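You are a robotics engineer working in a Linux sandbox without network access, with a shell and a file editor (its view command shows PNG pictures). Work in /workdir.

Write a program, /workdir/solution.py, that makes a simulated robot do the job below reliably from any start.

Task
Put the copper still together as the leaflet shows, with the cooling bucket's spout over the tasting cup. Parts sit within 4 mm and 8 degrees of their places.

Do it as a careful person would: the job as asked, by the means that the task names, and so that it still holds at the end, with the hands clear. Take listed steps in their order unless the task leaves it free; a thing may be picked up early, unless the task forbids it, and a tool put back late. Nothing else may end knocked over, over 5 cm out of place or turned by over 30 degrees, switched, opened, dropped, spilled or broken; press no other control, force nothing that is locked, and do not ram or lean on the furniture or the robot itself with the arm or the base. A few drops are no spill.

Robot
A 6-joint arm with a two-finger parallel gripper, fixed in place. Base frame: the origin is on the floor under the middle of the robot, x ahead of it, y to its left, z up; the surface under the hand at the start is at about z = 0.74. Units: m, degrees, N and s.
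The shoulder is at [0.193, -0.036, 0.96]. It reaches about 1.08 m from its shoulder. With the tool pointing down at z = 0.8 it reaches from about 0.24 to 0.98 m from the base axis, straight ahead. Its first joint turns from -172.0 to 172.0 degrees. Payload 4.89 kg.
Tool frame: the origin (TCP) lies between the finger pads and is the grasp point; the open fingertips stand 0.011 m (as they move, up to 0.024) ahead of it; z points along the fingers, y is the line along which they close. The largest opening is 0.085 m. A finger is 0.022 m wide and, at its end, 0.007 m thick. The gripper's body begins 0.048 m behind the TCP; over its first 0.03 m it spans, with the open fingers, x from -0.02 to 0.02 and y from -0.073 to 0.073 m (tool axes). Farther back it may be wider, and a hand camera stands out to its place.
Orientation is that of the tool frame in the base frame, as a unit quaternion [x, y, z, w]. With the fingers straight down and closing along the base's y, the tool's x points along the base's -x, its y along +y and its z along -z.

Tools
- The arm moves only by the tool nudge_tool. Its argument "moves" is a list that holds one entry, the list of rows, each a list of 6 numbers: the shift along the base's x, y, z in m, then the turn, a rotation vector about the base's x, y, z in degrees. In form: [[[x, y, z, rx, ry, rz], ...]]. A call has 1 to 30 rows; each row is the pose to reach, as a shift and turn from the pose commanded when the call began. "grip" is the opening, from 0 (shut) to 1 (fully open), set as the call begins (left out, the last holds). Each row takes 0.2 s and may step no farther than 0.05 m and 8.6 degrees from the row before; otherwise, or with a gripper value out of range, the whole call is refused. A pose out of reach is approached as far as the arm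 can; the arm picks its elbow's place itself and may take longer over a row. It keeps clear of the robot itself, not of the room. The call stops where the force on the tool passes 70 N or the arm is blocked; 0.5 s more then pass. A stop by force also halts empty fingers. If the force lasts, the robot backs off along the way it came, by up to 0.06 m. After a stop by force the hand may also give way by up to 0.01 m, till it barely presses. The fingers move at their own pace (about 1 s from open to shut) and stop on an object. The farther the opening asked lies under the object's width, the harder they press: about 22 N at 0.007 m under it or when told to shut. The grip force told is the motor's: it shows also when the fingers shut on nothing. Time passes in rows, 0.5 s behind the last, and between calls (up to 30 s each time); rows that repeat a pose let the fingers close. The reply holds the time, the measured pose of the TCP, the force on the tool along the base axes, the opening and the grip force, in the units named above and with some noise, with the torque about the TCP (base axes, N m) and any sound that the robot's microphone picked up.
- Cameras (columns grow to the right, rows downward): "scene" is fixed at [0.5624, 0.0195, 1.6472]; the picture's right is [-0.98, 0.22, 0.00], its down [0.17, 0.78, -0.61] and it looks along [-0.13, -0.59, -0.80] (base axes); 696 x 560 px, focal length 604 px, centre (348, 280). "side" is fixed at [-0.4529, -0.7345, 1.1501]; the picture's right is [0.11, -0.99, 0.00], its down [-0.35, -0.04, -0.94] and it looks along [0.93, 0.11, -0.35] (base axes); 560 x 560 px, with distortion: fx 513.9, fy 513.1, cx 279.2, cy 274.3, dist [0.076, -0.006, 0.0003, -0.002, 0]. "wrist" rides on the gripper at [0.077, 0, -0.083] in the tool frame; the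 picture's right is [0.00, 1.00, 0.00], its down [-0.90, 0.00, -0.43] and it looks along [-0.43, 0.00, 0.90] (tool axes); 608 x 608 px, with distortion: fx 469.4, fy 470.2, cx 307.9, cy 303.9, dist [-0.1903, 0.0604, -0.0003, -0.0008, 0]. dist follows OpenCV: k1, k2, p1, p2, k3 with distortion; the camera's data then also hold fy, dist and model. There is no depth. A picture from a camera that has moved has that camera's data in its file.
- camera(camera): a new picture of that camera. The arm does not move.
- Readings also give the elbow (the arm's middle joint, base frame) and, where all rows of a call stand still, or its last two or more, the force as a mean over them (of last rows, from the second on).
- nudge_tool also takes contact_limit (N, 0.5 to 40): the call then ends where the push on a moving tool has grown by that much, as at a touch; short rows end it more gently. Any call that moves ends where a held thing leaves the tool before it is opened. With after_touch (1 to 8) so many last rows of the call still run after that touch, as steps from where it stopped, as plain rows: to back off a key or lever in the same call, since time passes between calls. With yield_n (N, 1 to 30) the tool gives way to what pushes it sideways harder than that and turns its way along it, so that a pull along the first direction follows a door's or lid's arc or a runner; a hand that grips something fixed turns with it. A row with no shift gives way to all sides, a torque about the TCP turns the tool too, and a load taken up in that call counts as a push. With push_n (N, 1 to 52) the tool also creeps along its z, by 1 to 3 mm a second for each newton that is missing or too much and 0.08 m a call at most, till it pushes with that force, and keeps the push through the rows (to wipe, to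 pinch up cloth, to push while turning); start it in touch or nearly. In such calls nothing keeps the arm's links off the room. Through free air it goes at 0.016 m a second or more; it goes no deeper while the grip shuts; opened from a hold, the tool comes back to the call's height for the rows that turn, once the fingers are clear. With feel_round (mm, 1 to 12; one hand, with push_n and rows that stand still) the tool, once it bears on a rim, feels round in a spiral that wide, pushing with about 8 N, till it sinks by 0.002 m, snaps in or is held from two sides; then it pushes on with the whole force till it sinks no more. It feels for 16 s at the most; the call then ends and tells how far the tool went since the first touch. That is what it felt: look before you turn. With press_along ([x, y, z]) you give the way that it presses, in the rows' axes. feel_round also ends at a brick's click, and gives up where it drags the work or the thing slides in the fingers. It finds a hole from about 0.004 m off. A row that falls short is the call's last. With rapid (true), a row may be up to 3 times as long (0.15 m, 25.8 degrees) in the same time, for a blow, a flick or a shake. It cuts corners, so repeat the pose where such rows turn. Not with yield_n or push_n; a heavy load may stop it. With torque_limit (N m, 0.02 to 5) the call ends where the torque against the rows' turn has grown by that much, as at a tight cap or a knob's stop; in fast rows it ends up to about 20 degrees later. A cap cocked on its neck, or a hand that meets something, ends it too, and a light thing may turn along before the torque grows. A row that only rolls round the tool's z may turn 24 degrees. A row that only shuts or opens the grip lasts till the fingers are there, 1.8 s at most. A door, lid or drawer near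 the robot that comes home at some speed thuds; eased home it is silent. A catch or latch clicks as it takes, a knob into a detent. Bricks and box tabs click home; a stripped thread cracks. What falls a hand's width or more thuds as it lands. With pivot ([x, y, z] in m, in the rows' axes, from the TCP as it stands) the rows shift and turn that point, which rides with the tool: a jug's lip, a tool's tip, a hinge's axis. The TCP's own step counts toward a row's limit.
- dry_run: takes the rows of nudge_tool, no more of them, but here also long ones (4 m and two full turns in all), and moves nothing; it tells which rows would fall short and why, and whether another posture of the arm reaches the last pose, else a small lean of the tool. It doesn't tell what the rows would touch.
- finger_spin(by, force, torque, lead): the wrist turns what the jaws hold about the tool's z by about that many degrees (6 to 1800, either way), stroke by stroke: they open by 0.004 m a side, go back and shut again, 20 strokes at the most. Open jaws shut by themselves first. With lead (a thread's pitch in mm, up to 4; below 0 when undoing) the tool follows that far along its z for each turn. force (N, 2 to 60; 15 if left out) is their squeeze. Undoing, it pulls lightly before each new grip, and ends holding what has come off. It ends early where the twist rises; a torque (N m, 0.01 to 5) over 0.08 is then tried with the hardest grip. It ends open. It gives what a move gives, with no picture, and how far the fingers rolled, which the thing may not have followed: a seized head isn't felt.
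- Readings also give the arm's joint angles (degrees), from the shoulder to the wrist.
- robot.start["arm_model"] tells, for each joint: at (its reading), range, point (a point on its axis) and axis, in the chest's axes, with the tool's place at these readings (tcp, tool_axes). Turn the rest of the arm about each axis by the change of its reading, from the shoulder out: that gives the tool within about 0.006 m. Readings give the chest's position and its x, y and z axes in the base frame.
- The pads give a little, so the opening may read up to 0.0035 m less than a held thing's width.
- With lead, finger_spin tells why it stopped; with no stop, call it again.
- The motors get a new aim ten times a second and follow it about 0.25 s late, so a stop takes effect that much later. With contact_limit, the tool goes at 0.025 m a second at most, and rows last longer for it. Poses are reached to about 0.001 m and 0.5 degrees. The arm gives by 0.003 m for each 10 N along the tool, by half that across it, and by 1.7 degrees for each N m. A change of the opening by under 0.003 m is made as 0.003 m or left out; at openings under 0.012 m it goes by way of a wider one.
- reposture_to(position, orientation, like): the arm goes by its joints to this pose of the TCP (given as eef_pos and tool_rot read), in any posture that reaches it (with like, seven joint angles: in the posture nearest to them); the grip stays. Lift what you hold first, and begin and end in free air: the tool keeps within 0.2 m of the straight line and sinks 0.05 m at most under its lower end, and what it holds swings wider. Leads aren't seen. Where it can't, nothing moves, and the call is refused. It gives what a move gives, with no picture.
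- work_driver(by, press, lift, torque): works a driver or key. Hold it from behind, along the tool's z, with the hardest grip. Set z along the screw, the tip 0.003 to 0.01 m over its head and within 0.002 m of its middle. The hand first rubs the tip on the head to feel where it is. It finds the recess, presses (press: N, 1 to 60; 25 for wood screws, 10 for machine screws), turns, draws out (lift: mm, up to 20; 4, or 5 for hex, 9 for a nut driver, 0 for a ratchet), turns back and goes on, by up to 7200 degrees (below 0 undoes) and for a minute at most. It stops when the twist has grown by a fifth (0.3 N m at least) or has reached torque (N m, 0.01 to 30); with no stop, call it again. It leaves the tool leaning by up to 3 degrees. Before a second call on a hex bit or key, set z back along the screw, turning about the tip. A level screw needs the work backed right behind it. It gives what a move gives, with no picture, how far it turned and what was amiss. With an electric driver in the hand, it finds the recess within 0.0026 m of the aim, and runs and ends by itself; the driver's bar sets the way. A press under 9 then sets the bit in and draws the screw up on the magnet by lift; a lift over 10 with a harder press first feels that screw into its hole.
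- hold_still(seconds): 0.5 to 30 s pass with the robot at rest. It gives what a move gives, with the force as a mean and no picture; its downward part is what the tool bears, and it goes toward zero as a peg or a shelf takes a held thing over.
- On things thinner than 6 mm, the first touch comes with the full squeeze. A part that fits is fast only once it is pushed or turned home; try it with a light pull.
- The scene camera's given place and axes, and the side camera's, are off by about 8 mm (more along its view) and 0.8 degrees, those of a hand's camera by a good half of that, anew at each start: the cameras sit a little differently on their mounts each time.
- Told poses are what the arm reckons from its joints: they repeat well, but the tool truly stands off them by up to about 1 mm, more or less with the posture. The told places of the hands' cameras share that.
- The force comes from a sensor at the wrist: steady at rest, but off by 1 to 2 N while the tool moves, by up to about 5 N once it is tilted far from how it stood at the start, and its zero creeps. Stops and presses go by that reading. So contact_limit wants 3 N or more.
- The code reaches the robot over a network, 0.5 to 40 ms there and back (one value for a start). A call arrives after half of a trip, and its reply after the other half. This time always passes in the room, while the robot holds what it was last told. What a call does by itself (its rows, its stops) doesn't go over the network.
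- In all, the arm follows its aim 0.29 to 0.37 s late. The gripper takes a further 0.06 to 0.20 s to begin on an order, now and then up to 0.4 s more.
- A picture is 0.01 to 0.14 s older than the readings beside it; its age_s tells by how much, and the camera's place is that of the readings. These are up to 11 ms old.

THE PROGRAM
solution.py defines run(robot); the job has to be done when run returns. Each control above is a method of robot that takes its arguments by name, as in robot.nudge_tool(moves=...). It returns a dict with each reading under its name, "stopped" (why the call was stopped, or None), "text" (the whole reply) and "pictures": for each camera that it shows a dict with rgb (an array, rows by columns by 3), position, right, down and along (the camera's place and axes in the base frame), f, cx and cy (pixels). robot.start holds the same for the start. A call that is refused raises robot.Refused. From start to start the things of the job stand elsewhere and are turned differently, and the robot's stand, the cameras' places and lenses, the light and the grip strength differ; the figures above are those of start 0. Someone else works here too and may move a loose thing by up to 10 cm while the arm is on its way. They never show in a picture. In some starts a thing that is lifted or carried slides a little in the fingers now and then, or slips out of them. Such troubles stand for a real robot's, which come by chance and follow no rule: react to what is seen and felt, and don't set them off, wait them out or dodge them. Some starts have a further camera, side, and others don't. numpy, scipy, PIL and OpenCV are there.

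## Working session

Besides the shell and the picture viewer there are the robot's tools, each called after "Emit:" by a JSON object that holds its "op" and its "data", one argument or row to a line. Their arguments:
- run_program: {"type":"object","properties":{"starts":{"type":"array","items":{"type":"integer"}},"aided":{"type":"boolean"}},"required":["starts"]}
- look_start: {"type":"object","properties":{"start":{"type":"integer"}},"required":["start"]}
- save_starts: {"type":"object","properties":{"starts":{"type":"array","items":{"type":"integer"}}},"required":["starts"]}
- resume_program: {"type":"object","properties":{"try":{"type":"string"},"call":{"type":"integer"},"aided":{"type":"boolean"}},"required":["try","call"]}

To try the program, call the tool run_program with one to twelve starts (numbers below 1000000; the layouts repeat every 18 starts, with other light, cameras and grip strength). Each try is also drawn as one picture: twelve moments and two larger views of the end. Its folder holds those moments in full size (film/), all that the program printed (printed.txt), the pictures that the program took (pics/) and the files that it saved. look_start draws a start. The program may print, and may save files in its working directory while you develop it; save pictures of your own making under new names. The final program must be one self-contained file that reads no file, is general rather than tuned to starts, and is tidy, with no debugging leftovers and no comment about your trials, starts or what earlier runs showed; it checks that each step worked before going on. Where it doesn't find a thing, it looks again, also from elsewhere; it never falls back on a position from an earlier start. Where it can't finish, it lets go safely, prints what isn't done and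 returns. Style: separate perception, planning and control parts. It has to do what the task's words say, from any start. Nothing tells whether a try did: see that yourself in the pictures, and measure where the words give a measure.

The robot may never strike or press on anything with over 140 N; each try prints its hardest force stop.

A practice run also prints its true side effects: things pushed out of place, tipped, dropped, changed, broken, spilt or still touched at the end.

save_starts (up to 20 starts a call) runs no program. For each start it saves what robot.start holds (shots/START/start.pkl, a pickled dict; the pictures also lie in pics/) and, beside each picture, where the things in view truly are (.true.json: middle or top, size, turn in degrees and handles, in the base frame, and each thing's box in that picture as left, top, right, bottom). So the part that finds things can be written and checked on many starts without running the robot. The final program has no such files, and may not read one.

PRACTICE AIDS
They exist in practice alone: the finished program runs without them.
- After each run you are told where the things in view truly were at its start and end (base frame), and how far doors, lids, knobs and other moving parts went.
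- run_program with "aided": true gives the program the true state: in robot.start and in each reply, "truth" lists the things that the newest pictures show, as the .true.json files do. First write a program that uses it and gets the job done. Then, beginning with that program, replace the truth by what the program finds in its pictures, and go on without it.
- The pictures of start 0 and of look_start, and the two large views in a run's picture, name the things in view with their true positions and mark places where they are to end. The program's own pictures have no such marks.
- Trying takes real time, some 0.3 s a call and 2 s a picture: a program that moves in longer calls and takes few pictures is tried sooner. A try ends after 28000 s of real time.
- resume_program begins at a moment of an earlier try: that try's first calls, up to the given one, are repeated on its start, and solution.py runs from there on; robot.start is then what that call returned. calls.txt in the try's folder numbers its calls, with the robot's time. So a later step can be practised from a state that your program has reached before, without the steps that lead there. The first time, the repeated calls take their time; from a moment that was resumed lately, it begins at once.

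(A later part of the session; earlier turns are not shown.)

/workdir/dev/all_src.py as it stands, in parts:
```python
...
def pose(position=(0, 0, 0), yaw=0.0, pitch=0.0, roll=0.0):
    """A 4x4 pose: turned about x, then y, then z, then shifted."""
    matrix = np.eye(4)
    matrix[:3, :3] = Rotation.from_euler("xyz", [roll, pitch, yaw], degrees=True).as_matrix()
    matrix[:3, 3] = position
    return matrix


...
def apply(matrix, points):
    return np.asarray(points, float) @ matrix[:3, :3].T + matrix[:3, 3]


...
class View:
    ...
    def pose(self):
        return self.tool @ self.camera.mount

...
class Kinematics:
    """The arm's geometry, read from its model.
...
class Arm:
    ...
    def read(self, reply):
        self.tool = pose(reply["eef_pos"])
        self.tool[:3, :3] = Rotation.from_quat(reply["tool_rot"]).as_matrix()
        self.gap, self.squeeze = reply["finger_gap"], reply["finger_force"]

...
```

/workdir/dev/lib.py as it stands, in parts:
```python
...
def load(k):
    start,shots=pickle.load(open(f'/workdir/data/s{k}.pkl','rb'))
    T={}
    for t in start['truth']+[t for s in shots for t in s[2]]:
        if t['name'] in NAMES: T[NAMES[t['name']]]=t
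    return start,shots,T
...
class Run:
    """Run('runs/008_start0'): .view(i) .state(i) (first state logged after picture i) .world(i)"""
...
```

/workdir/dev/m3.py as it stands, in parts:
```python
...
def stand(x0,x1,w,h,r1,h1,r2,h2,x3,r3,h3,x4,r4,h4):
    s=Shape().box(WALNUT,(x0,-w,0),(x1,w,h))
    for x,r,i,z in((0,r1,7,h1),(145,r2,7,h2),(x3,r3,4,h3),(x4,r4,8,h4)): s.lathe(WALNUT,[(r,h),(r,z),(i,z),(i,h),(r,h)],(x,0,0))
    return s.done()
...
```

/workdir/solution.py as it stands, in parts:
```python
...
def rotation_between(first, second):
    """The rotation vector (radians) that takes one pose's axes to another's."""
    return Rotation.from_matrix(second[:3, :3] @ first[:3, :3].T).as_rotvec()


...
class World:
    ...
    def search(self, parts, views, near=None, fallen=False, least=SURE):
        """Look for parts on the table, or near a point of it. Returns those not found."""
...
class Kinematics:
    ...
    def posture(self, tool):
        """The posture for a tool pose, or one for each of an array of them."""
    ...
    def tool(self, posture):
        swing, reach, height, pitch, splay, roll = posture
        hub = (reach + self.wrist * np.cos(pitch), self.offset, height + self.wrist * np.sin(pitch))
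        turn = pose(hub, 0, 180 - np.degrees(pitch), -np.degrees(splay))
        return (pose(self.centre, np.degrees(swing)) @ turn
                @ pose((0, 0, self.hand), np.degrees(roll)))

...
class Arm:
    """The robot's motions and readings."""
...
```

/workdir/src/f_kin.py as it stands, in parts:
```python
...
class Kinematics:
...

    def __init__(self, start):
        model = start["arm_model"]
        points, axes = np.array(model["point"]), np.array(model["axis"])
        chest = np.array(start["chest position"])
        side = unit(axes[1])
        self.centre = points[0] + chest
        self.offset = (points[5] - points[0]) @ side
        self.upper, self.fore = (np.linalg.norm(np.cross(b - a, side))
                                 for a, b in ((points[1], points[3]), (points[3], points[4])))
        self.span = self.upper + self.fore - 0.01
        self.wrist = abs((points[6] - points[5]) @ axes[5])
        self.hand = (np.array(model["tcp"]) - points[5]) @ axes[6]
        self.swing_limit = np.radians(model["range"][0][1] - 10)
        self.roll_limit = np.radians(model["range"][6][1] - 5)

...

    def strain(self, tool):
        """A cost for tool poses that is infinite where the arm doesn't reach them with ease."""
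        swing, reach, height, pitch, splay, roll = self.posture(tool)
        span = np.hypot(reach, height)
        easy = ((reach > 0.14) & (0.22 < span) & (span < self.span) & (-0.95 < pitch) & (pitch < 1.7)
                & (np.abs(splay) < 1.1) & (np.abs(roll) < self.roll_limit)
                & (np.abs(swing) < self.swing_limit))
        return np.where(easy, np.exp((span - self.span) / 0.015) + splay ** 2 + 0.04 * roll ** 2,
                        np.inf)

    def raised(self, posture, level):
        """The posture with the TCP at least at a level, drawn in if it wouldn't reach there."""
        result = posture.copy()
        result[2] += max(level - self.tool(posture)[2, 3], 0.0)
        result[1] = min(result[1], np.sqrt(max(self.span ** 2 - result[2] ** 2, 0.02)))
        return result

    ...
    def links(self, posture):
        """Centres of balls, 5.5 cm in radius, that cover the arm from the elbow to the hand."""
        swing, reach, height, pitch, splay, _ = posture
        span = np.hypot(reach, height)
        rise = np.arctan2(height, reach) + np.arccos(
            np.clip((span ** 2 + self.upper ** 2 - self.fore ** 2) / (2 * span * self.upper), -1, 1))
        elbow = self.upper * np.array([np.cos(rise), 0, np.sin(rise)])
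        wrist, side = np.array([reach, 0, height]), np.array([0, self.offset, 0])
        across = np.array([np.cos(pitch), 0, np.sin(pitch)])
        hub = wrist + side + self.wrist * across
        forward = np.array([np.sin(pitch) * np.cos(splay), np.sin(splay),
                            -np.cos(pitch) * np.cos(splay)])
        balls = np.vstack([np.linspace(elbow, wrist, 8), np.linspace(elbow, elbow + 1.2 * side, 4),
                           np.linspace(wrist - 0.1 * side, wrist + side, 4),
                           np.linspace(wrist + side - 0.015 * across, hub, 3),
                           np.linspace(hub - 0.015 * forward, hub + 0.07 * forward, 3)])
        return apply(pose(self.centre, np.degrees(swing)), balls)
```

View /workdir/runs/013_start3/film.png

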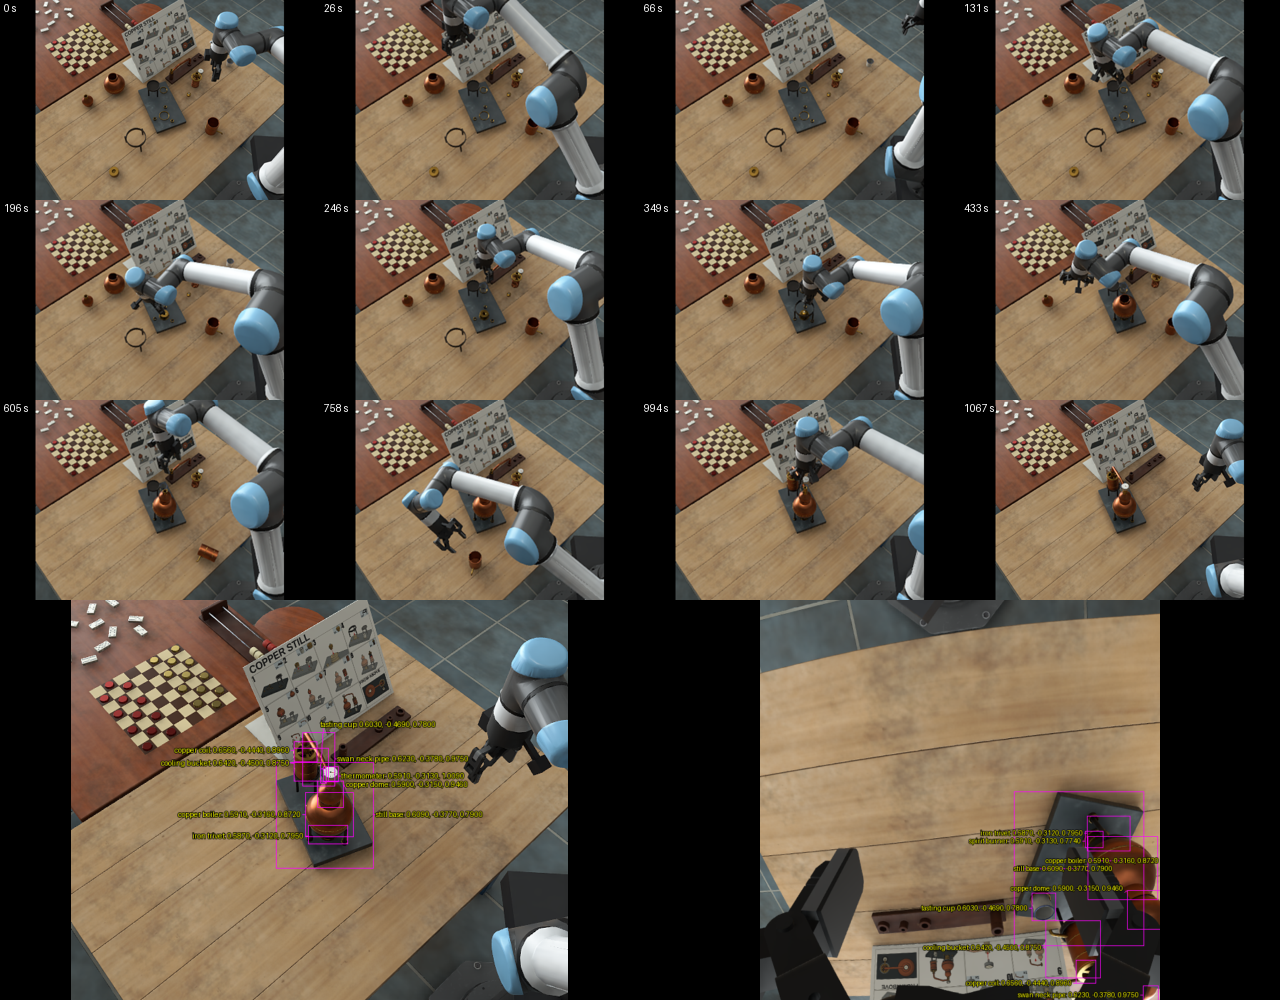

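View /workdir/runs/013_start7/film.png

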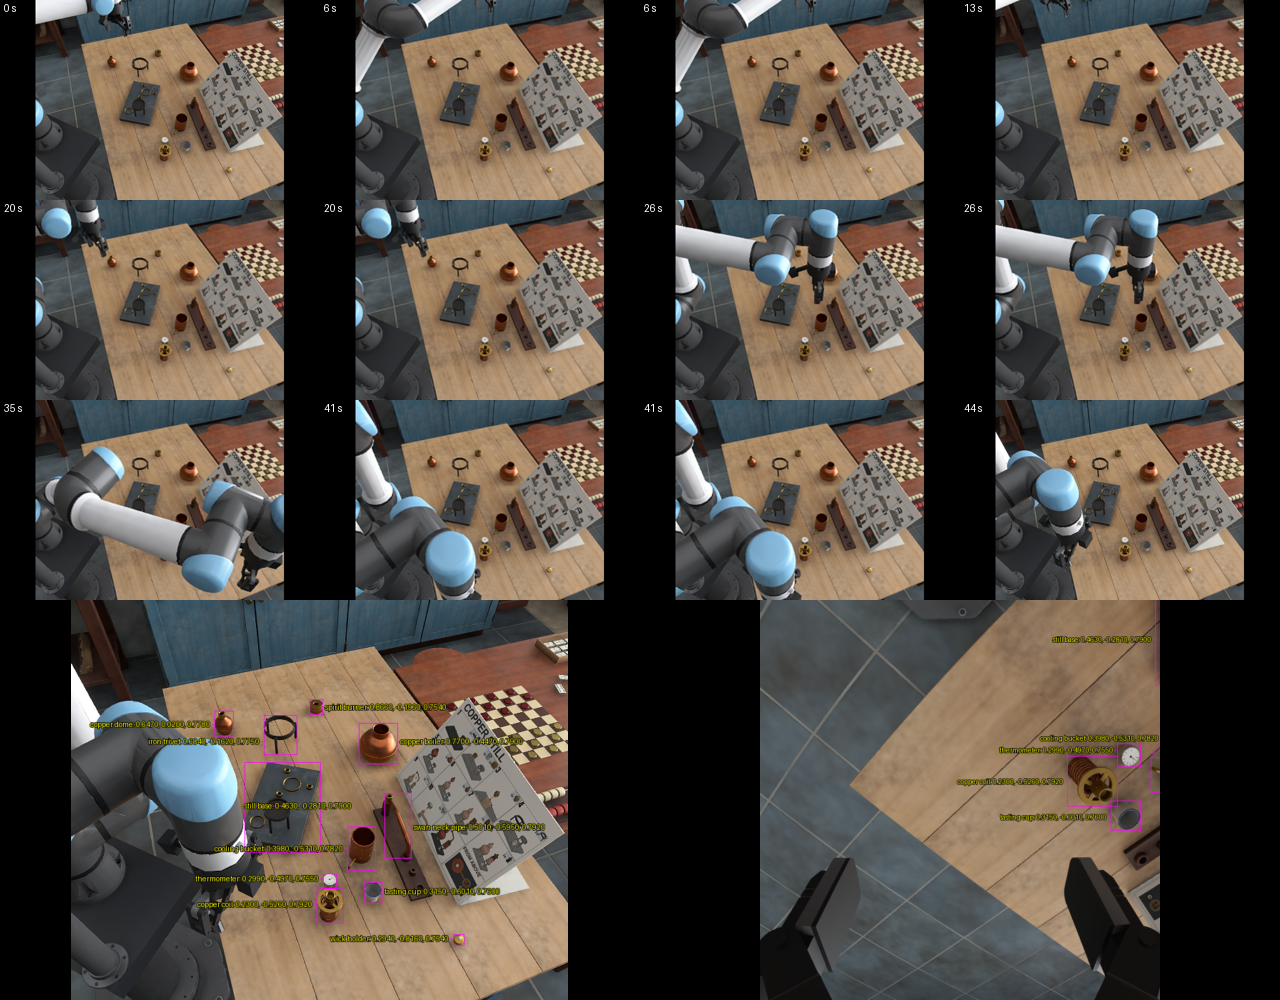

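```bash
cd /workdir && cat runs/013_start7/log.txt | cut -c1-150 | grep nudge; grep -n "follow trivet" runs/013_start3/log.txt | cut -c1-200; python3 - <<'EOF'
exec(open('/workdir/dev/lib.py').read())
r=Run('013_start7');print(r.start.keys());print(r.start['arm_model']);print(r.start['joint angles'],r.start['eef_pos'],r.start['chest position'],r.start['chest axes'])
EOF
grep -l "robot's body" runs/*/* 2>/dev/null | head -20
```

```text
[1 t3 c1]     nudge 7 [64.9, -51.9, 3.7, 0.0, 0.1, -18.7] {} -> [0.6095, -0.1851, 1.1097] F [0.2, -0.2, 0.3] M [0.02, 0.03, -0.02] g 0.0853 0.1 
[3 t6 c1]     nudge 13 [212.9, -56.5, 0.0, -0.1, -0.2, 1.0] {} -> [0.8222, -0.2416, 1.1099] F [-0.2, -0.5, 0.4] M [0.06, -0.03, -0.02] g 0.0853 0.0 
[5 t10 c1]     nudge 14 [37.2, 227.3, -0.0, 0.2, 0.2, 16.5] {} -> [0.8601, -0.0141, 1.11] F [-0.2, -0.4, 0.7] M [0.06, -0.03, 0.0] g 0.0853 0.0 
[7 t13 c1]     nudge 12 [-221.4, 48.0, -0.5, -0.1, -0.0, 4.4] {} -> [0.6379, 0.0339, 1.1091] F [0.5, -0.1, -0.2] M [0.03, 0.09, -0.02] g 0.0853 0.2 
[9 t16 c1]     nudge 13 [-226.0, 40.4, 0.5, -0.1, -0.0, 8.9] {} -> [0.4121, 0.0739, 1.1103] F [0.0, -0.9, -0.2] M [0.14, -0.01, -0.01] g 0.0853 0.0 
[11 t20 c1]     nudge 13 [-15.2, -200.0, -0.5, 0.3, 0.2, -32.3] {} -> [0.3972, -0.126, 1.1094] F [0.3, -0.6, 0.4] M [0.09, 0.05, 0.01] g 0.0853 0.0 
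[13 t23 c1]     nudge 13 [-120.0, -161.0, 0.7, -0.4, 0.1, -33.0] {} -> [0.2768, -0.2873, 1.1101] F [0.4, -0.3, -0.2] M [0.05, 0.06, -0.02] g 0.0853 0.
[15 t26 c1]     nudge 13 [51.7, -226.7, -0.5, 0.1, -0.3, -9.4] {} -> [0.3288, -0.5136, 1.1096] F [0.6, 0.6, 0.3] M [-0.1, 0.07, -0.02] g 0.0853 0.0 
[17 t31 c1]     nudge 13 [40.2, -224.4, 0.3, 0.2, 0.0, -4.9] {} -> [0.3685, -0.738, 1.1098] F [0.5, 0.4, 0.4] M [-0.04, 0.06, 0.0] g 0.0853 0.0 
[19 t35 c2]     nudge 14 [-222.0, -57.1, 0.0, -0.1, 0.1, -16.2] {} -> [0.1473, -0.7947, 1.1097] F [0.5, -0.3, -0.4] M [0.05, 0.07, 0.01] g 0.0853 0.0 
[21 t38 c2]     nudge 13 [-29.6, 217.4, -0.1, -0.0, 0.3, -0.6] {} -> [0.1174, -0.5781, 1.1094] F [0.7, 0.1, 1.0] M [0.0, 0.1, 0.0] g 0.0853 0.1 
[23 t41 c2]     nudge 14 [-219.6, 20.8, 0.7, -0.2, -0.2, -22.0] {} -> [-0.0513, -0.5692, 1.1099] F [0.7, 0.0, 1.3] M [0.02, 0.09, 0.0] g 0.0853 0.0  o
[24 t44 c2]     nudge 13 [141.1, 210.4, 0.1, -0.0, 0.0, 15.6] {} -> [0.0439, -0.4408, 1.1106] F [-0.2, -0.1, -0.5] M [0.01, -0.04, 0.0] g 0.0853 0.0  
270:[133 t325 c63] follow trivet  => True 0.8630232272210048 trivet (715.4,-167.9,740.0 y31.0 t0.0) err[0.5, 0.3, -0.0] truth(y31.0 t0 z[0.74, 0.81])
276:[136 t330 c63] follow trivet  => True 0.8665762511374115 trivet (715.5,-167.8,740.0 y31.0 t0.0) err[0.5, 0.5, -0.0] truth(y31.0 t0 z[0.74, 0.81])
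353:[171 t397 c67] follow trivet   => True 0.6245717371927997 trivet (590.3,-316.6,760.0 y-66.2 t0.0) err[-0.3, -4.3, -0.0] truth(y56.0 t0 z[0.76, 0.83])
359:[173 t399 c67] follow trivet   => None None trivet (590.5,-316.8,760.0 y-66.2 t0.0) err[-0.1, -4.4, -0.0] truth(y56.0 t0 z[0.76, 0.83])
dict_keys(['stopped', 'text', 'time', 'eef_pos', 'tool_rot', 'contact_force', 'moment', 'finger_gap', 'finger_force', 'joint angles', 'elbow', 'chest position', 'chest axes', 'truth', 'arm_model'])
{'at': [-30.84, -0.84, 0.0, 96.23, 95.44, 89.97, -30.88], 'range': [[-170.0, 170.0], [-95.0, 112.0], [0.0, 0.0], [2.0, 164.0], [-66.0, 273.0], [-170.0, 170.0], [-175.0, 175.0]], 'point': [[0.06, 0.0, 0.0], [0.1307, 0.1185, 0.0], [0.1307, 0.1185, 0.0], [0.0582, 0.0092, 0.425], [0.3933, -0.1908, 0.3881], [0.4584, -0.0818, 0.3881], [0.5444, -0.1331, 0.2882]], 'axis': [[0.0, 0.0, 1.0], [0.5126, 0.8586, 0.0], [0.0, 0.0, 0.0], [0.5126, 0.8586, 0.0], [-0.5126, -0.8586, 0.0], [-0.8586, 0.5126, -0.0008], [0.001, 0.0001, -1.0]], 'slides': [False, False, False, False, False, False, False], 'tcp': [0.5445, -0.133, 0.1462], 'tool_axes': [[-1.0, -0.0007, -0.001], [-0.0007, 1.0, 0.0001], [0.001, 0.0001, -1.0]]}
[-30.8, -0.8, 0.0, 96.2, 95.4, 90.0, -30.9] [0.5448, -0.1327, 1.1063] [-0.0001, -0.0, 0.9601] [[1.0, 0.0004, 0.0], [-0.0004, 1.0, 0.0], [0.0, 0.0, 1.0]]
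runs/008_start0/log.txt
runs/009_start0/log.txt
runs/010_start0/log.txt
runs/011_start1/log.txt
runs/011_start3/log.txt
runs/012_start6/log.txt
runs/012_start7/log.txt
runs/013_start7/log.txt
```

```bash
cd /workdir && grep -h "robot's body" runs/*/log.txt | sed -e 's/F \[.*out of reach, approached as far as the arm can://' | cut -c1-260; cat runs/013_start7/calls.txt | tail -5 | cut -c1-600; ls runs/013_start7
```

```text
[11 t21 c1]     nudge 14 [-220.0, 19.7, 0.0, -0.0, 0.1, -22.1] {} -> [-0.0508, -0.5691, 1.1098]  row 10 (row 10: the arm would meet the robot's body; short by 0.023 m and 2.0 degrees)
[13 t22 c1]     nudge 13 [-32.6, -217.7, -0.1, 0.1, -0.3, 0.8] {} -> [-0.0545, -0.5865, 1.11]  row 3 (row 3: the arm would meet the robot's body; short by 0.017 m and 0.0 degrees)
[15 t25 c1]     nudge 14 [144.4, 227.6, -0.1, 0.2, -0.3, 15.8] {} -> [0.0467, -0.4398, 1.1093]  row 8 (row 8: the arm would meet the robot's body; short by 0.004 m and 0.0 degrees)
[11 t21 c1]     nudge 14 [-219.4, 20.5, -0.1, -0.0, 0.0, -22.2] {} -> [-0.0503, -0.5691, 1.1101]  row 10 (row 10: the arm would meet the robot's body; short by 0.023 m and 2.0 degrees)
[13 t22 c1]     nudge 13 [-33.3, -217.7, -0.1, -0.0, -0.4, 0.9] {} -> [-0.0538, -0.5865, 1.1101]  row 3 (row 3: the arm would meet the robot's body; short by 0.017 m and 0.0 degrees)
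[15 t25 c1]     nudge 14 [144.0, 227.8, -0.1, -0.0, -0.4, 16.0] {} -> [0.0464, -0.4407, 1.1098]  row 8 (row 8: the arm would meet the robot's body; short by 0.005 m and 0.0 degrees)
[11 t21 c1]     nudge 14 [-219.5, 20.0, 0.2, 0.1, -0.1, -21.7] {} -> [-0.0502, -0.5688, 1.1094]  row 10 (row 10: the arm would meet the robot's body; short by 0.023 m and 2.0 degrees)
[13 t23 c1]     nudge 13 [-33.2, -218.1, 0.3, -0.0, -0.1, 0.6] {} -> [-0.0542, -0.5864, 1.1096]  row 3 (row 3: the arm would meet the robot's body; short by 0.017 m and 0.0 degrees)
[15 t25 c1]     nudge 14 [144.0, 227.5, 0.3, -0.1, -0.1, 15.7] {} -> [0.0479, -0.4388, 1.1098]  row 9 (row 9: the arm would meet the robot's body; short by 0.03 m and 2.0 degrees)
[29 t65 c2]     nudge 14 [-28.0, 217.7, -0.2, 0.0, -0.1, -1.0] {} -> [0.0894, -0.3891, 1.1094]  row 11 (row 11: the arm would meet the robot's body; short by 0.017 m and 0.0 degrees)
[31 t66 c2]     nudge 14 [-191.2, -167.7, 0.4, -0.1, 0.0, -21.0] {} -> [0.0894, -0.3893, 1.1094]  row 1 (row 1: the arm would meet the robot's body; short by 0.004 m and 0.0 degrees)
[35 t71 c3]     nudge 25 [-56.6, 436.6, 0.2, -0.1, 0.1, -1.5] {} -> [0.0864, -0.3943, 1.1099]  row 20 (row 20: the arm would meet the robot's body; short by 0.003 m and 0.0 degrees)
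[30 t58 c2]     nudge 14 [-219.4, 20.8, 0.1, 0.4, 0.1, -21.6] {} -> [-0.0519, -0.5692, 1.1097]  row 10 (row 10: the arm would meet the robot's body; short by 0.022 m and 2.0 degrees)
[32 t60 c2]     nudge 13 [141.9, 210.3, 0.2, 0.2, -0.0, 15.8] {} -> [0.044, -0.4398, 1.1096]  row 8 (row 8: the arm would meet the robot's body; short by 0.028 m and 2.0 degrees)
[30 t56 c2]     nudge 14 [-27.3, 218.2, -0.2, 0.3, -0.0, -0.9] {} -> [0.0894, -0.3857, 1.1094]  row 11 (row 11: the arm would meet the robot's body; short by 0.014 m and 0.0 degrees)
[32 t57 c2]     nudge 14 [-191.6, -171.2, 0.2, -0.0, -0.1, -21.4] {} -> [0.0894, -0.3859, 1.1094]  row 1 (row 1: the arm would meet the robot's body; short by 0.004 m and 0.0 degrees)
[305 t835 c79]     nudge 16 [-12.1, 96.4, 5.4, -0.5, -4.5, -44.6] {} -> [0.1446, -0.4496, 1.0168]  row 13 (row 13: the arm would meet the robot's body; short by 0.007 m and 3.0 degrees)
[23 t41 c2]     nudge 14 [-219.6, 20.8, 0.7, -0.2, -0.2, -22.0] {} -> [-0.0513, -0.5692, 1.1099]  row 10 (row 10: the arm would meet the robot's body; short by 0.023 m and 2.0 degrees)
[24 t44 c2]     nudge 13 [141.1, 210.4, 0.1, -0.0, 0.0, 15.6] {} -> [0.0439, -0.4408, 1.1106]  row 8 (row 8: the arm would meet the robot's body; short by 0.03 m and 2.0 degrees)
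20 35.2 s camera
21 38.5 s nudge_tool
22 38.6 s camera
23 41.3 s nudge_tool
24 43.6 s nudge_tool
calls.txt
dbg.pkl
film
film.png
log.txt
pics
printed.txt
solution.py
```

```bash
cd /workdir && cat > dev/probe1.py <<'EOF'

def run(robot):
    import pickle
    arm = Arm(robot); K = arm.kinematics
    def rows(tools): return [[np.round([*(t[:3,3]-arm.tool[:3,3]), *np.degrees(rotation_between(arm.tool,t))],5).tolist() for t in tools]]
    here = K.posture(arm.tool); print(np.round(here,2))
    for reach, height, pitch, roll in ((0.25,0.39,0,0.3),(0.45,0.39,0,0.3),(0.45,0.15,0,0.3),(0.45,0.39,0,-1.2),(0.45,0.39,0,1.8),(0.7,0.2,0,0.3)):
        tools=[K.tool(np.array([np.radians(s),reach,height,pitch,0,roll])) for s in np.arange(-60,-161,-5)]
        r = robot.dry_run(moves=rows(tools))
        print(reach,height,pitch,roll,r.keys() if reach<0.3 else '', r['text'][:700])
EOF
cat src/*.py dev/probe1.py > solution.py
```

```text
(no output)
```

Emit:
{"op": "run_program", "data": {
  "starts": [7],
  "aided": true
}}

```text
start 7: the program ran to its end; ended at 0 s after 6 calls; force stops 0; side effects: none; picture: runs/014_start7/film.png
truly, at the start (base frame, m): still base middle [0.463, -0.281, 0.79], turned -167.0 degrees; spirit burner middle [0.866, -0.196, 0.754], turned 133.0 degrees; wick holder middle [0.294, -0.816, 0.754], turned -115.0 degrees; tasting cup middle [0.315, -0.601, 0.76], turned 152.0 degrees; iron trivet middle [0.684, -0.162, 0.775], turned -134.0 degrees; copper boiler middle [0.77, -0.447, 0.79], turned -16.0 degrees; copper dome middle [0.647, 0.02, 0.778], turned 67.0 degrees; cooling bucket middle [0.398, -0.531, 0.782], turned -100.0 degrees; copper coil middle [0.23, -0.526, 0.792], turned -115.0 degrees; swan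 neck pipe middle [0.501, -0.595, 0.792], turned -140.0 degrees; thermometer middle [0.299, -0.497, 0.755], turned 135.0 degrees
truly, at the end (base frame, m): still base middle [0.463, -0.281, 0.79], turned -167.0 degrees; spirit burner middle [0.866, -0.196, 0.754], turned 133.0 degrees; wick holder middle [0.294, -0.816, 0.754], turned -115.0 degrees; tasting cup middle [0.315, -0.601, 0.76], turned 152.0 degrees; iron trivet middle [0.684, -0.162, 0.775], turned -134.0 degrees; copper boiler middle [0.77, -0.447, 0.79], turned -16.0 degrees; copper dome middle [0.647, 0.02, 0.778], turned 67.0 degrees; cooling bucket middle [0.398, -0.531, 0.782], turned -100.0 degrees; copper coil middle [0.23, -0.526, 0.792], turned -115.0 degrees; swan neck pipe middle [0.501, -0.595, 0.792], turned -140.0 degrees; thermometer middle [0.299, -0.497, 0.755], turned 135.0 degrees
[-0.54  0.38  0.39  0.    0.   -0.54]
0.25 0.39 0 0.3 dict_keys(['stopped', 'text', 'would fall short', 'truth', 'pictures']) would fall short: row 11, 12, 13, 14, 15, 16, 17, 18, 19, 20, 21 (row 11: the arm would meet the robot's body; short by 0.024 m and 4.0 degrees; another posture of the arm reaches the last pose)
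0.45 0.39 0 0.3  would fall short: row 12, 13, 14, 15, 16, 17, 18, 19, 20, 21 (row 12: the arm would meet the robot's body; short by 0.006 m and 1.0 degrees; another posture of the arm reaches the last pose)
0.45 0.15 0 0.3  would fall short: row 11, 12, 13, 14, 15, 16, 17, 18, 19, 20, 21 (row 11: the arm would meet the robot's body; short by 0.015 m and 2.0 degrees; no clear posture reaches the last pose from here)
0.45 0.39 0 -1.2  would fall short: row 12, 13, 14, 15, 16, 17, 18, 19, 20, 21 (row 12: the arm would meet the robot's body; short by 0.006 m and 1.0 degrees; another posture of the arm reaches the last pose)
0.45 0.39 0 1.8  would fall short: row 5, 6, 7, 8, 9, 10, 11, 12, 13, 14, 15, 16, 17, 18, 19, 20, 21 (row 5: joint 6 at its end (1 is at the shoulder); short by 0.012 m and 80.0 degrees; another posture of the arm reaches the last pose)
0.7 0.2 0 0.3  would fall short: row 15, 16, 17, 18, 19, 20, 21 (row 15: the arm would meet the robot's body; short by 0.069 m and 5.0 degrees; no clear posture reaches the last pose from here)
```

```bash
cd /workdir && cat > dev/probe1.py <<'EOF'

def run(robot):
    import pickle,re
    arm = Arm(robot); K = arm.kinematics; out=[]
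    def rows(tools): return [[np.round([*(t[:3,3]-arm.tool[:3,3]), *np.degrees(rotation_between(arm.tool,t))],5).tolist() for t in tools]]
    here = K.posture(arm.tool)
    def probe(p, sw):
        ps=[np.array([np.radians(sw[0]),*p[:2],0,0,0]),np.array([np.radians(sw[0]),*p])]+[np.array([np.radians(s),*p]) for s in sw]
        try: t = robot.dry_run(moves=rows([K.tool(q) for q in ps]))['text']
        except robot.Refused as e: t='REF '+str(e)
        m=re.search(r'\(row (\d+): ([^;]*);',t)
        out.append((p, sw[0], sw[int(m.group(1))-3] if m and int(m.group(1))>2 else None, m.group(2) if m else t, t))
    neg=list(np.arange(-60,-143,-3)); pos=list(np.arange(20,157,5))
    for reach in (0.15,0.22,0.3,0.4,0.5,0.6,0.7,0.78):
        for height in (-0.05,0.05,0.15,0.28,0.4,0.55):
            if 0.22<np.hypot(reach,height)<K.span:
                probe([reach,height,0,0,0],neg); probe([reach,height,0,0,0],pos)
    for reach,height in ((0.25,0.1),(0.25,0.3),(0.45,0.1),(0.45,0.3)):
        for pitch,splay,roll in ((0,0,1.5),(0,0,-1.5),(0,0,3),(0.8,0,0),(1.5,0,0),(-0.5,0,0),(-0.9,0,0),(0,0.9,0),(0,-0.9,0)):
            probe([reach,height,pitch,splay,roll],neg)
    pickle.dump(out,open('probe.pkl','wb'))
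EOF
cat src/*.py dev/probe1.py > solution.py
```

```text
(no output)
```

Emit:
{"op": "run_program", "data": {
  "starts": [7],
  "aided": true
}}

```text
start 7: the program ran to its end; ended at 2 s after 116 calls; force stops 0; side effects: none; picture: runs/015_start7/film.png
truly, at the start (base frame, m): still base middle [0.463, -0.281, 0.79], turned -167.0 degrees; spirit burner middle [0.866, -0.196, 0.754], turned 133.0 degrees; wick holder middle [0.294, -0.816, 0.754], turned -115.0 degrees; tasting cup middle [0.315, -0.601, 0.76], turned 152.0 degrees; iron trivet middle [0.684, -0.162, 0.775], turned -134.0 degrees; copper boiler middle [0.77, -0.447, 0.79], turned -16.0 degrees; copper dome middle [0.647, 0.02, 0.778], turned 67.0 degrees; cooling bucket middle [0.398, -0.531, 0.782], turned -100.0 degrees; copper coil middle [0.23, -0.526, 0.792], turned -115.0 degrees; swan neck pipe middle [0.501, -0.595, 0.792], turned -140.0 degrees; thermometer middle [0.299, -0.497, 0.755], turned 135.0 degrees
truly, at the end (base frame, m): still base middle [0.463, -0.281, 0.79], turned -167.0 degrees; spirit burner middle [0.866, -0.196, 0.754], turned 133.0 degrees; wick holder middle [0.294, -0.816, 0.754], turned -115.0 degrees; tasting cup middle [0.315, -0.601, 0.76], turned 152.0 degrees; iron trivet middle [0.684, -0.162, 0.775], turned -134.0 degrees; copper boiler middle [0.77, -0.447, 0.79], turned -16.0 degrees; copper dome middle [0.647, 0.02, 0.778], turned 67.0 degrees; cooling bucket middle [0.398, -0.531, 0.782], turned -100.0 degrees; copper coil middle [0.23, -0.526, 0.792], turned -115.0 degrees; swan neck pipe middle [0.501, -0.595, 0.792], turned -140.0 degrees; thermometer middle [0.299, -0.497, 0.755], turned 135.0 degrees
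```

```bash
cd /workdir && python3 - <<'EOF'
import pickle,glob
o=pickle.load(open(sorted(glob.glob('runs/015*'))[-1]+'/probe.pkl','rb'))
for p,s,l,w,t in o: print(p,s,l,w[:45])
EOF
```

```text
[0.15, 0.28, 0, 0, 0] -60 -117 the arm would meet the robot's body
[0.15, 0.28, 0, 0, 0] 20 30 the arm would meet the robot's body
[0.15, 0.4, 0, 0, 0] -60 -117 the arm would meet the robot's body
[0.15, 0.4, 0, 0, 0] 20 30 the arm would meet the robot's body
[0.15, 0.55, 0, 0, 0] -60 -78 the arm would meet the robot's body
[0.15, 0.55, 0, 0, 0] 20 35 the arm would meet the robot's body
[0.22, -0.05, 0, 0, 0] -60 -108 the arm would meet the robot's body
[0.22, -0.05, 0, 0, 0] 20 130 the arm would meet the robot's body
[0.22, 0.05, 0, 0, 0] -60 -108 the arm would meet the robot's body
[0.22, 0.05, 0, 0, 0] 20 130 the arm would meet the robot's body
[0.22, 0.15, 0, 0, 0] -60 -108 the arm would meet the robot's body
[0.22, 0.15, 0, 0, 0] 20 95 the arm would meet the robot's body
[0.22, 0.28, 0, 0, 0] -60 -111 the arm would meet the robot's body
[0.22, 0.28, 0, 0, 0] 20 40 the arm would meet the robot's body
[0.22, 0.4, 0, 0, 0] -60 -111 the arm would meet the robot's body
[0.22, 0.4, 0, 0, 0] 20 35 the arm would meet the robot's body
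[0.22, 0.55, 0, 0, 0] -60 -87 the arm would meet the robot's body
[0.22, 0.55, 0, 0, 0] 20 40 the arm would meet the robot's body
[0.3, -0.05, 0, 0, 0] -60 -114 the arm would meet the robot's body
[0.3, -0.05, 0, 0, 0] 20 125 the arm would meet the robot's body
[0.3, 0.05, 0, 0, 0] -60 -114 the arm would meet the robot's body
[0.3, 0.05, 0, 0, 0] 20 130 the arm would meet the robot's body
[0.3, 0.15, 0, 0, 0] -60 -111 the arm would meet the robot's body
[0.3, 0.15, 0, 0, 0] 20 125 the arm would meet the robot's body
[0.3, 0.28, 0, 0, 0] -60 -111 the arm would meet the robot's body
[0.3, 0.28, 0, 0, 0] 20 95 the arm would meet the robot's body
[0.3, 0.4, 0, 0, 0] -60 -108 the arm would meet the robot's body
[0.3, 0.4, 0, 0, 0] 20 85 the arm would meet the robot's body
[0.3, 0.55, 0, 0, 0] -60 -93 the arm would meet the robot's body
[0.3, 0.55, 0, 0, 0] 20 95 the arm would meet the robot's body
[0.4, -0.05, 0, 0, 0] -60 -120 the arm would meet the robot's body
[0.4, -0.05, 0, 0, 0] 20 125 the arm would meet the robot's body
[0.4, 0.05, 0, 0, 0] -60 -111 the arm would meet the robot's body
[0.4, 0.05, 0, 0, 0] 20 130 the arm would meet the robot's body
[0.4, 0.15, 0, 0, 0] -60 -114 the arm would meet the robot's body
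[0.4, 0.15, 0, 0, 0] 20 130 the arm would meet the robot's body
[0.4, 0.28, 0, 0, 0] -60 -117 the arm would meet the robot's body
[0.4, 0.28, 0, 0, 0] 20 125 the arm would meet the robot's body
[0.4, 0.4, 0, 0, 0] -60 -117 the arm would meet the robot's body
[0.4, 0.4, 0, 0, 0] 20 120 the arm would meet the robot's body
[0.4, 0.55, 0, 0, 0] -60 -102 the arm would meet the robot's body
[0.4, 0.55, 0, 0, 0] 20 125 the arm would meet the robot's body
[0.5, -0.05, 0, 0, 0] -60 -126 the arm would meet the robot's body
[0.5, -0.05, 0, 0, 0] 20 125 the arm would meet the robot's body
[0.5, 0.05, 0, 0, 0] -60 -114 the arm would meet the robot's body
[0.5, 0.05, 0, 0, 0] 20 125 the arm would meet the robot's body
[0.5, 0.15, 0, 0, 0] -60 -111 the arm would meet the robot's body
[0.5, 0.15, 0, 0, 0] 20 130 the arm would meet the robot's body
[0.5, 0.28, 0, 0, 0] -60 -111 the arm would meet the robot's body
[0.5, 0.28, 0, 0, 0] 20 130 the arm would meet the robot's body
[0.5, 0.4, 0, 0, 0] -60 -111 the arm would meet the robot's body
[0.5, 0.4, 0, 0, 0] 20 130 the arm would meet the robot's body
[0.5, 0.55, 0, 0, 0] -60 -111 the arm would meet the robot's body
[0.5, 0.55, 0, 0, 0] 20 130 the arm would meet the robot's body
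[0.6, -0.05, 0, 0, 0] -60 None every row is in reach
[0.6, -0.05, 0, 0, 0] 20 125 the arm would meet the robot's body
[0.6, 0.05, 0, 0, 0] -60 -123 the arm would meet the robot's body
[0.6, 0.05, 0, 0, 0] 20 125 the arm would meet the robot's body
[0.6, 0.15, 0, 0, 0] -60 -117 the arm would meet the robot's body
[0.6, 0.15, 0, 0, 0] 20 125 the arm would meet the robot's body
[0.6, 0.28, 0, 0, 0] -60 -114 the arm would meet the robot's body
[0.6, 0.28, 0, 0, 0] 20 130 the arm would meet the robot's body
[0.6, 0.4, 0, 0, 0] -60 -114 the arm would meet the robot's body
[0.6, 0.4, 0, 0, 0] 20 130 the arm would meet the robot's body
[0.7, -0.05, 0, 0, 0] -60 None every row is in reach
[0.7, -0.05, 0, 0, 0] 20 125 the arm would meet the robot's body
[0.7, 0.05, 0, 0, 0] -60 None every row is in reach
[0.7, 0.05, 0, 0, 0] 20 125 the arm would meet the robot's body
[0.7, 0.15, 0, 0, 0] -60 -135 the arm would meet the robot's body
[0.7, 0.15, 0, 0, 0] 20 125 the arm would meet the robot's body
[0.7, 0.28, 0, 0, 0] -60 -123 the arm would meet the robot's body
[0.7, 0.28, 0, 0, 0] 20 125 the arm would meet the robot's body
[0.7, 0.4, 0, 0, 0] -60 None every row is in reach
[0.7, 0.4, 0, 0, 0] 20 125 the arm would meet the robot's body
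[0.78, -0.05, 0, 0, 0] -60 None every row is in reach
[0.78, -0.05, 0, 0, 0] 20 125 the arm would meet the robot's body
[0.78, 0.05, 0, 0, 0] -60 None every row is in reach
[0.78, 0.05, 0, 0, 0] 20 125 the arm would meet the robot's body
[0.78, 0.15, 0, 0, 0] -60 None every row is in reach
[0.78, 0.15, 0, 0, 0] 20 125 the arm would meet the robot's body
[0.25, 0.1, 0, 0, 1.5] -60 -96 joint 6 at its end (1 is at the shoulder)
[0.25, 0.1, 0, 0, -1.5] -60 -108 the arm would meet the robot's body
[0.25, 0.1, 0, 0, 3] -60 None joint 6 at its end (1 is at the shoulder)
[0.25, 0.1, 0.8, 0, 0] -60 -108 the arm would meet the robot's body
[0.25, 0.1, 1.5, 0, 0] -60 -108 the arm would meet the robot's body
[0.25, 0.1, -0.5, 0, 0] -60 -84 the arm would meet the robot's body
[0.25, 0.1, -0.9, 0, 0] -60 -108 the arm would meet the robot's body
[0.25, 0.1, 0, 0.9, 0] -60 -108 the arm would meet the robot's body
[0.25, 0.1, 0, -0.9, 0] -60 -108 the arm would meet the robot's body
[0.25, 0.3, 0, 0, 1.5] -60 -96 joint 6 at its end (1 is at the shoulder)
[0.25, 0.3, 0, 0, -1.5] -60 -108 the arm would meet the robot's body
[0.25, 0.3, 0, 0, 3] -60 None joint 6 at its end (1 is at the shoulder)
[0.25, 0.3, 0.8, 0, 0] -60 -108 the arm would meet the robot's body
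[0.25, 0.3, 1.5, 0, 0] -60 -108 the arm would meet the robot's body
[0.25, 0.3, -0.5, 0, 0] -60 -108 the arm would meet the robot's body
[0.25, 0.3, -0.9, 0, 0] -60 -108 the arm would meet the robot's body
[0.25, 0.3, 0, 0.9, 0] -60 -108 the arm would meet the robot's body
[0.25, 0.3, 0, -0.9, 0] -60 -108 the arm would meet the robot's body
[0.45, 0.1, 0, 0, 1.5] -60 -96 joint 6 at its end (1 is at the shoulder)
[0.45, 0.1, 0, 0, -1.5] -60 -111 the arm would meet the robot's body
[0.45, 0.1, 0, 0, 3] -60 None joint 6 at its end (1 is at the shoulder)
[0.45, 0.1, 0.8, 0, 0] -60 -111 the arm would meet the robot's body
[0.45, 0.1, 1.5, 0, 0] -60 -111 the arm would meet the robot's body
[0.45, 0.1, -0.5, 0, 0] -60 -111 the arm would meet the robot's body
[0.45, 0.1, -0.9, 0, 0] -60 -111 the arm would meet the robot's body
[0.45, 0.1, 0, 0.9, 0] -60 -111 the arm would meet the robot's body
[0.45, 0.1, 0, -0.9, 0] -60 -111 the arm would meet the robot's body
[0.45, 0.3, 0, 0, 1.5] -60 -96 joint 6 at its end (1 is at the shoulder)
[0.45, 0.3, 0, 0, -1.5] -60 -117 the arm would meet the robot's body
[0.45, 0.3, 0, 0, 3] -60 None joint 6 at its end (1 is at the shoulder)
[0.45, 0.3, 0.8, 0, 0] -60 -117 the arm would meet the robot's body
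[0.45, 0.3, 1.5, 0, 0] -60 -117 the arm would meet the robot's body
[0.45, 0.3, -0.5, 0, 0] -60 -117 the arm would meet the robot's body
[0.45, 0.3, -0.9, 0, 0] -60 -117 the arm would meet the robot's body
[0.45, 0.3, 0, 0.9, 0] -60 -117 the arm would meet the robot's body
[0.45, 0.3, 0, -0.9, 0] -60 -117 the arm would meet the robot's body
```

```bash
cd /workdir && cat > dev/mast.py <<'EOF'
exec(open('/workdir/dev/lib.py').read())
from scipy.optimize import least_squares
o=pickle.load(open(sorted(glob.glob('runs/015*'))[-1]+'/probe.pkl','rb'))
K=Kinematics(Run('013_start7').start)
def segs(p):
    swing,reach,height,pitch,splay,_=p
    span=np.hypot(reach,height);rise=np.arctan2(height,reach)+np.arccos(np.clip((span**2+K.upper**2-K.fore**2)/(2*span*K.upper),-1,1))
    e=K.upper*np.array([np.cos(rise),0,np.sin(rise)]);w=np.array([reach,0,height]);s=np.array([0,1.,0])
    return e,w,s,pose(K.centre,np.degrees(swing))
def gap(p,x):
    e,w,s,T=segs(p)
    parts=[(np.linspace(0.138*s,e+0.138*s,30),x[2]),(np.linspace(e,w,30),x[3]),(np.array([e]),x[4]),(np.array([w]),x[5]),(np.array([0.138*s]),x[6])]
    return [np.linalg.norm(apply(T,P)[:,:2]-x[:2],axis=1).min()-r for P,r in parts]
D=[(p,s,l) for p,s,l,w,t in o if 'body' in w and p[2:]==[0,0,0]]
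def res(x): return [min(gap([np.radians(l+(1.5 if s<0 else -2.5)),*p],x)) for p,s,l in D]
r=least_squares(res,[-0.12,-0.2,0.1,0.08,0.1,0.1,0.1],loss='soft_l1',f_scale=0.01);print(np.round(r.x,3))
for (p,s,l),e in zip(D,r.fun): print(p[:2],l,round(e*1000),np.argmin(gap([np.radians(l),*p],r.x)),end=' | ')
for p,s,l,w,t in o:
    if l is None and 'every' in w: print('\nfree',p,round(1000*min(min(gap([np.radians(a),*p],r.x)) for a in range(-141,-60))),end='')
EOF
python3 dev/mast.py
```

```text
[-0.093 -0.171  0.1    0.084  0.076  0.099  0.102]
[0.15, 0.28] -117 -3 3 | [0.15, 0.28] 30 -2 1 | [0.15, 0.4] -117 -3 3 | [0.15, 0.4] 30 -2 1 | [0.15, 0.55] -78 91 3 | [0.15, 0.55] 35 -18 1 | [0.22, -0.05] -108 0 3 | [0.22, -0.05] 130 -4 4 | [0.22, 0.05] -108 0 3 | [0.22, 0.05] 130 -4 4 | [0.22, 0.15] -108 0 3 | [0.22, 0.15] 95 3 0 | [0.22, 0.28] -111 -11 3 | [0.22, 0.28] 40 0 1 | [0.22, 0.4] -111 -11 3 | [0.22, 0.4] 35 -4 1 | [0.22, 0.55] -87 78 3 | [0.22, 0.55] 40 10 1 | [0.3, -0.05] -114 1 1 | [0.3, -0.05] 125 2 4 | [0.3, 0.05] -114 -8 1 | [0.3, 0.05] 130 -4 4 | [0.3, 0.15] -111 3 1 | [0.3, 0.15] 125 2 4 | [0.3, 0.28] -111 3 1 | [0.3, 0.28] 95 1 0 | [0.3, 0.4] -108 14 1 | [0.3, 0.4] 85 -1 0 | [0.3, 0.55] -93 65 1 | [0.3, 0.55] 95 -2 0 | [0.4, -0.05] -120 -9 1 | [0.4, -0.05] 125 2 4 | [0.4, 0.05] -111 3 1 | [0.4, 0.05] 130 -4 4 | [0.4, 0.15] -114 -8 1 | [0.4, 0.15] 130 -4 4 | [0.4, 0.28] -117 -19 1 | [0.4, 0.28] 125 2 4 | [0.4, 0.4] -117 -19 1 | [0.4, 0.4] 120 10 4 | [0.4, 0.55] -102 36 1 | [0.4, 0.55] 125 2 4 | [0.5, -0.05] -126 2 1 | [0.5, -0.05] 125 2 4 | [0.5, 0.05] -114 -3 1 | [0.5, 0.05] 125 2 4 | [0.5, 0.15] -111 4 1 | [0.5, 0.15] 130 -4 4 | [0.5, 0.28] -111 4 1 | [0.5, 0.28] 130 -4 4 | [0.5, 0.4] -111 3 1 | [0.5, 0.4] 130 -4 4 | [0.5, 0.55] -111 3 1 | [0.5, 0.55] 130 -4 4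 | [0.6, -0.05] 125 2 4 | [0.6, 0.05] -123 0 1 | [0.6, 0.05] 125 2 4 | [0.6, 0.15] -117 -10 1 | [0.6, 0.15] 125 2 4 | [0.6, 0.28] -114 -8 1 | [0.6, 0.28] 130 -4 4 | [0.6, 0.4] -114 -8 1 | [0.6, 0.4] 130 -4 4 | [0.7, -0.05] 125 2 4 | [0.7, 0.05] 125 2 4 | [0.7, 0.15] -135 14 1 | [0.7, 0.15] 125 2 4 | [0.7, 0.28] -123 8 1 | [0.7, 0.28] 125 2 4 | [0.7, 0.4] 125 2 4 | [0.78, -0.05] 125 2 4 | [0.78, 0.05] 125 2 4 | [0.78, 0.15] 125 2 4 | 
free [0.6, -0.05, 0, 0, 0] 1
free [0.7, -0.05, 0, 0, 0] 1
free [0.7, 0.05, 0, 0, 0] 1
free [0.7, 0.4, 0, 0, 0] 1
free [0.78, -0.05, 0, 0, 0] 1
free [0.78, 0.05, 0, 0, 0] 1
free [0.78, 0.15, 0, 0, 0] 1
```

```bash
cd /workdir
python3 - <<'EOF'
s=open('/workdir/src/f_kin.py').read()
s=s.replace('''    """

    def __init__(self, start):''','''    """

    MAST = np.array([-0.093, -0.171])

    def __init__(self, start):''')
old=s[s.index('    def strain(self, tool):'):s.index('    def raised(')]
new='''    def elbow(self, reach, height):
        """The elbow's place in the arm's plane."""
        span = np.hypot(reach, height)
        rise = np.arctan2(height, reach) + np.arccos(
            np.clip((span ** 2 + self.upper ** 2 - self.fore ** 2) / (2 * span * self.upper), -1, 1))
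        return self.upper * np.cos(rise), self.upper * np.sin(rise)

    def off_mast(self, swing, reach, height):
        """How far the upper arm and the forearm keep from the mast on the robot's stand."""
        x, y = self.MAST - self.centre[:2]
        out, side = x * np.cos(swing) + y * np.sin(swing), y * np.cos(swing) - x * np.sin(swing)
        elbow, _ = self.elbow(reach, height)
        upper, fore = (out - np.clip(out, np.minimum(elbow, end), np.maximum(elbow, end))
                       for end in (0.0, reach))
        return np.minimum(np.hypot(upper, side - self.offset), np.hypot(fore, side)) - 0.1

    def strain(self, tool):
        """A cost for tool poses that is infinite where the arm doesn't reach them with ease."""
        swing, reach, height, pitch, splay, roll = self.posture(tool)
        span = np.hypot(reach, height)
        easy = ((reach > 0.14) & (0.22 < span) & (span < self.span) & (-0.95 < pitch) & (pitch < 1.7)
                & (np.abs(splay) < 1.1) & (np.abs(roll) < self.roll_limit)
                & (np.abs(swing) < self.swing_limit) & (self.off_mast(swing, reach, height) > 0.005))
        return np.where(easy, np.exp((span - self.span) / 0.015) + splay ** 2 + 0.04 * roll ** 2,
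                        np.inf)

'''
s=s.replace(old,new)
old=s[s.index('        span = np.hypot(reach, height)\n        rise = np.arctan2(height, reach) + np.arccos(\n            np.clip((span ** 2 + self.upper ** 2 - self.fore ** 2) / (2 * span * self.upper), -1, 1))\n        elbow = self.upper'):s.index('        wrist, side = np.array([reach, 0, height])')]
s=s.replace(old,'        elbow = np.insert(self.elbow(reach, height), 1, 0.0)\n')
s=s.replace("self.swing_limit = np.radians(model[\"range\"][0][1] - 10)","self.swing_limit = np.radians(120)")
open('/workdir/src/f_kin.py','w').write(s)
EOF
cat > dev/probe1.py <<'EOF'

def run(robot):
    import pickle,re
    arm = Arm(robot); K = arm.kinematics; out=[]; rng=np.random.default_rng(1)
    def rows(tools):
        R=[];prev=np.zeros(3)
        for t in tools:
            v=rotation_between(arm.tool,t);n=np.linalg.norm(v)
            v=min((v,v*(1-2*np.pi/max(n,1e-9))),key=lambda w:np.linalg.norm(w-prev));prev=v
            R.append(np.round([*(t[:3,3]-arm.tool[:3,3]), *np.degrees(v)],5).tolist())
        return [R]
    here = K.posture(arm.tool)
    while len(out)<700:
        p=rng.uniform([-1.95,0.14,-0.15,-0.95,-1.1,-2.96],[1.2,0.6,0.55,1.7,1.1,2.96])
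        t=K.tool(p)
        if not np.isfinite(K.strain(t)) or t[2,3]<0.745 or t[2,3]>1.25: continue
        ps=np.linspace(here,p,31)[1:]
        try: t = robot.dry_run(moves=rows([K.tool(q) for q in ps]))['text']
        except robot.Refused as e: t='REF '+str(e)
        m=re.search(r'\(row (\d+): ([^;]*);',t)
        out.append((ps, int(m.group(1))-1 if m else None, m.group(2) if m else t, t))
    pickle.dump(out,open('probe.pkl','wb'))
EOF
cat src/*.py dev/probe1.py > solution.py
```

```text
(no output)
```

Emit:
{"op": "run_program", "data": {
  "starts": [7],
  "aided": true
}}

```text
start 7: the program ran to its end; ended at 14 s after 700 calls; force stops 0; side effects: none; picture: runs/016_start7/film.png
truly, at the start (base frame, m): still base middle [0.463, -0.281, 0.79], turned -167.0 degrees; spirit burner middle [0.866, -0.196, 0.754], turned 133.0 degrees; wick holder middle [0.294, -0.816, 0.754], turned -115.0 degrees; tasting cup middle [0.315, -0.601, 0.76], turned 152.0 degrees; iron trivet middle [0.684, -0.162, 0.775], turned -134.0 degrees; copper boiler middle [0.77, -0.447, 0.79], turned -16.0 degrees; copper dome middle [0.647, 0.02, 0.778], turned 67.0 degrees; cooling bucket middle [0.398, -0.531, 0.782], turned -100.0 degrees; copper coil middle [0.23, -0.526, 0.792], turned -115.0 degrees; swan neck pipe middle [0.501, -0.595, 0.792], turned -140.0 degrees; thermometer middle [0.299, -0.497, 0.755], turned 135.0 degrees
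truly, at the end (base frame, m): still base middle [0.463, -0.281, 0.79], turned -167.0 degrees; spirit burner middle [0.866, -0.196, 0.754], turned 133.0 degrees; wick holder middle [0.294, -0.816, 0.754], turned -115.0 degrees; tasting cup middle [0.315, -0.601, 0.76], turned 152.0 degrees; iron trivet middle [0.684, -0.162, 0.775], turned -134.0 degrees; copper boiler middle [0.77, -0.447, 0.79], turned -16.0 degrees; copper dome middle [0.647, 0.02, 0.778], turned 67.0 degrees; cooling bucket middle [0.398, -0.531, 0.782], turned -100.0 degrees; copper coil middle [0.23, -0.526, 0.792], turned -115.0 degrees; swan neck pipe middle [0.501, -0.595, 0.792], turned -140.0 degrees; thermometer middle [0.299, -0.497, 0.755], turned 135.0 degrees
```

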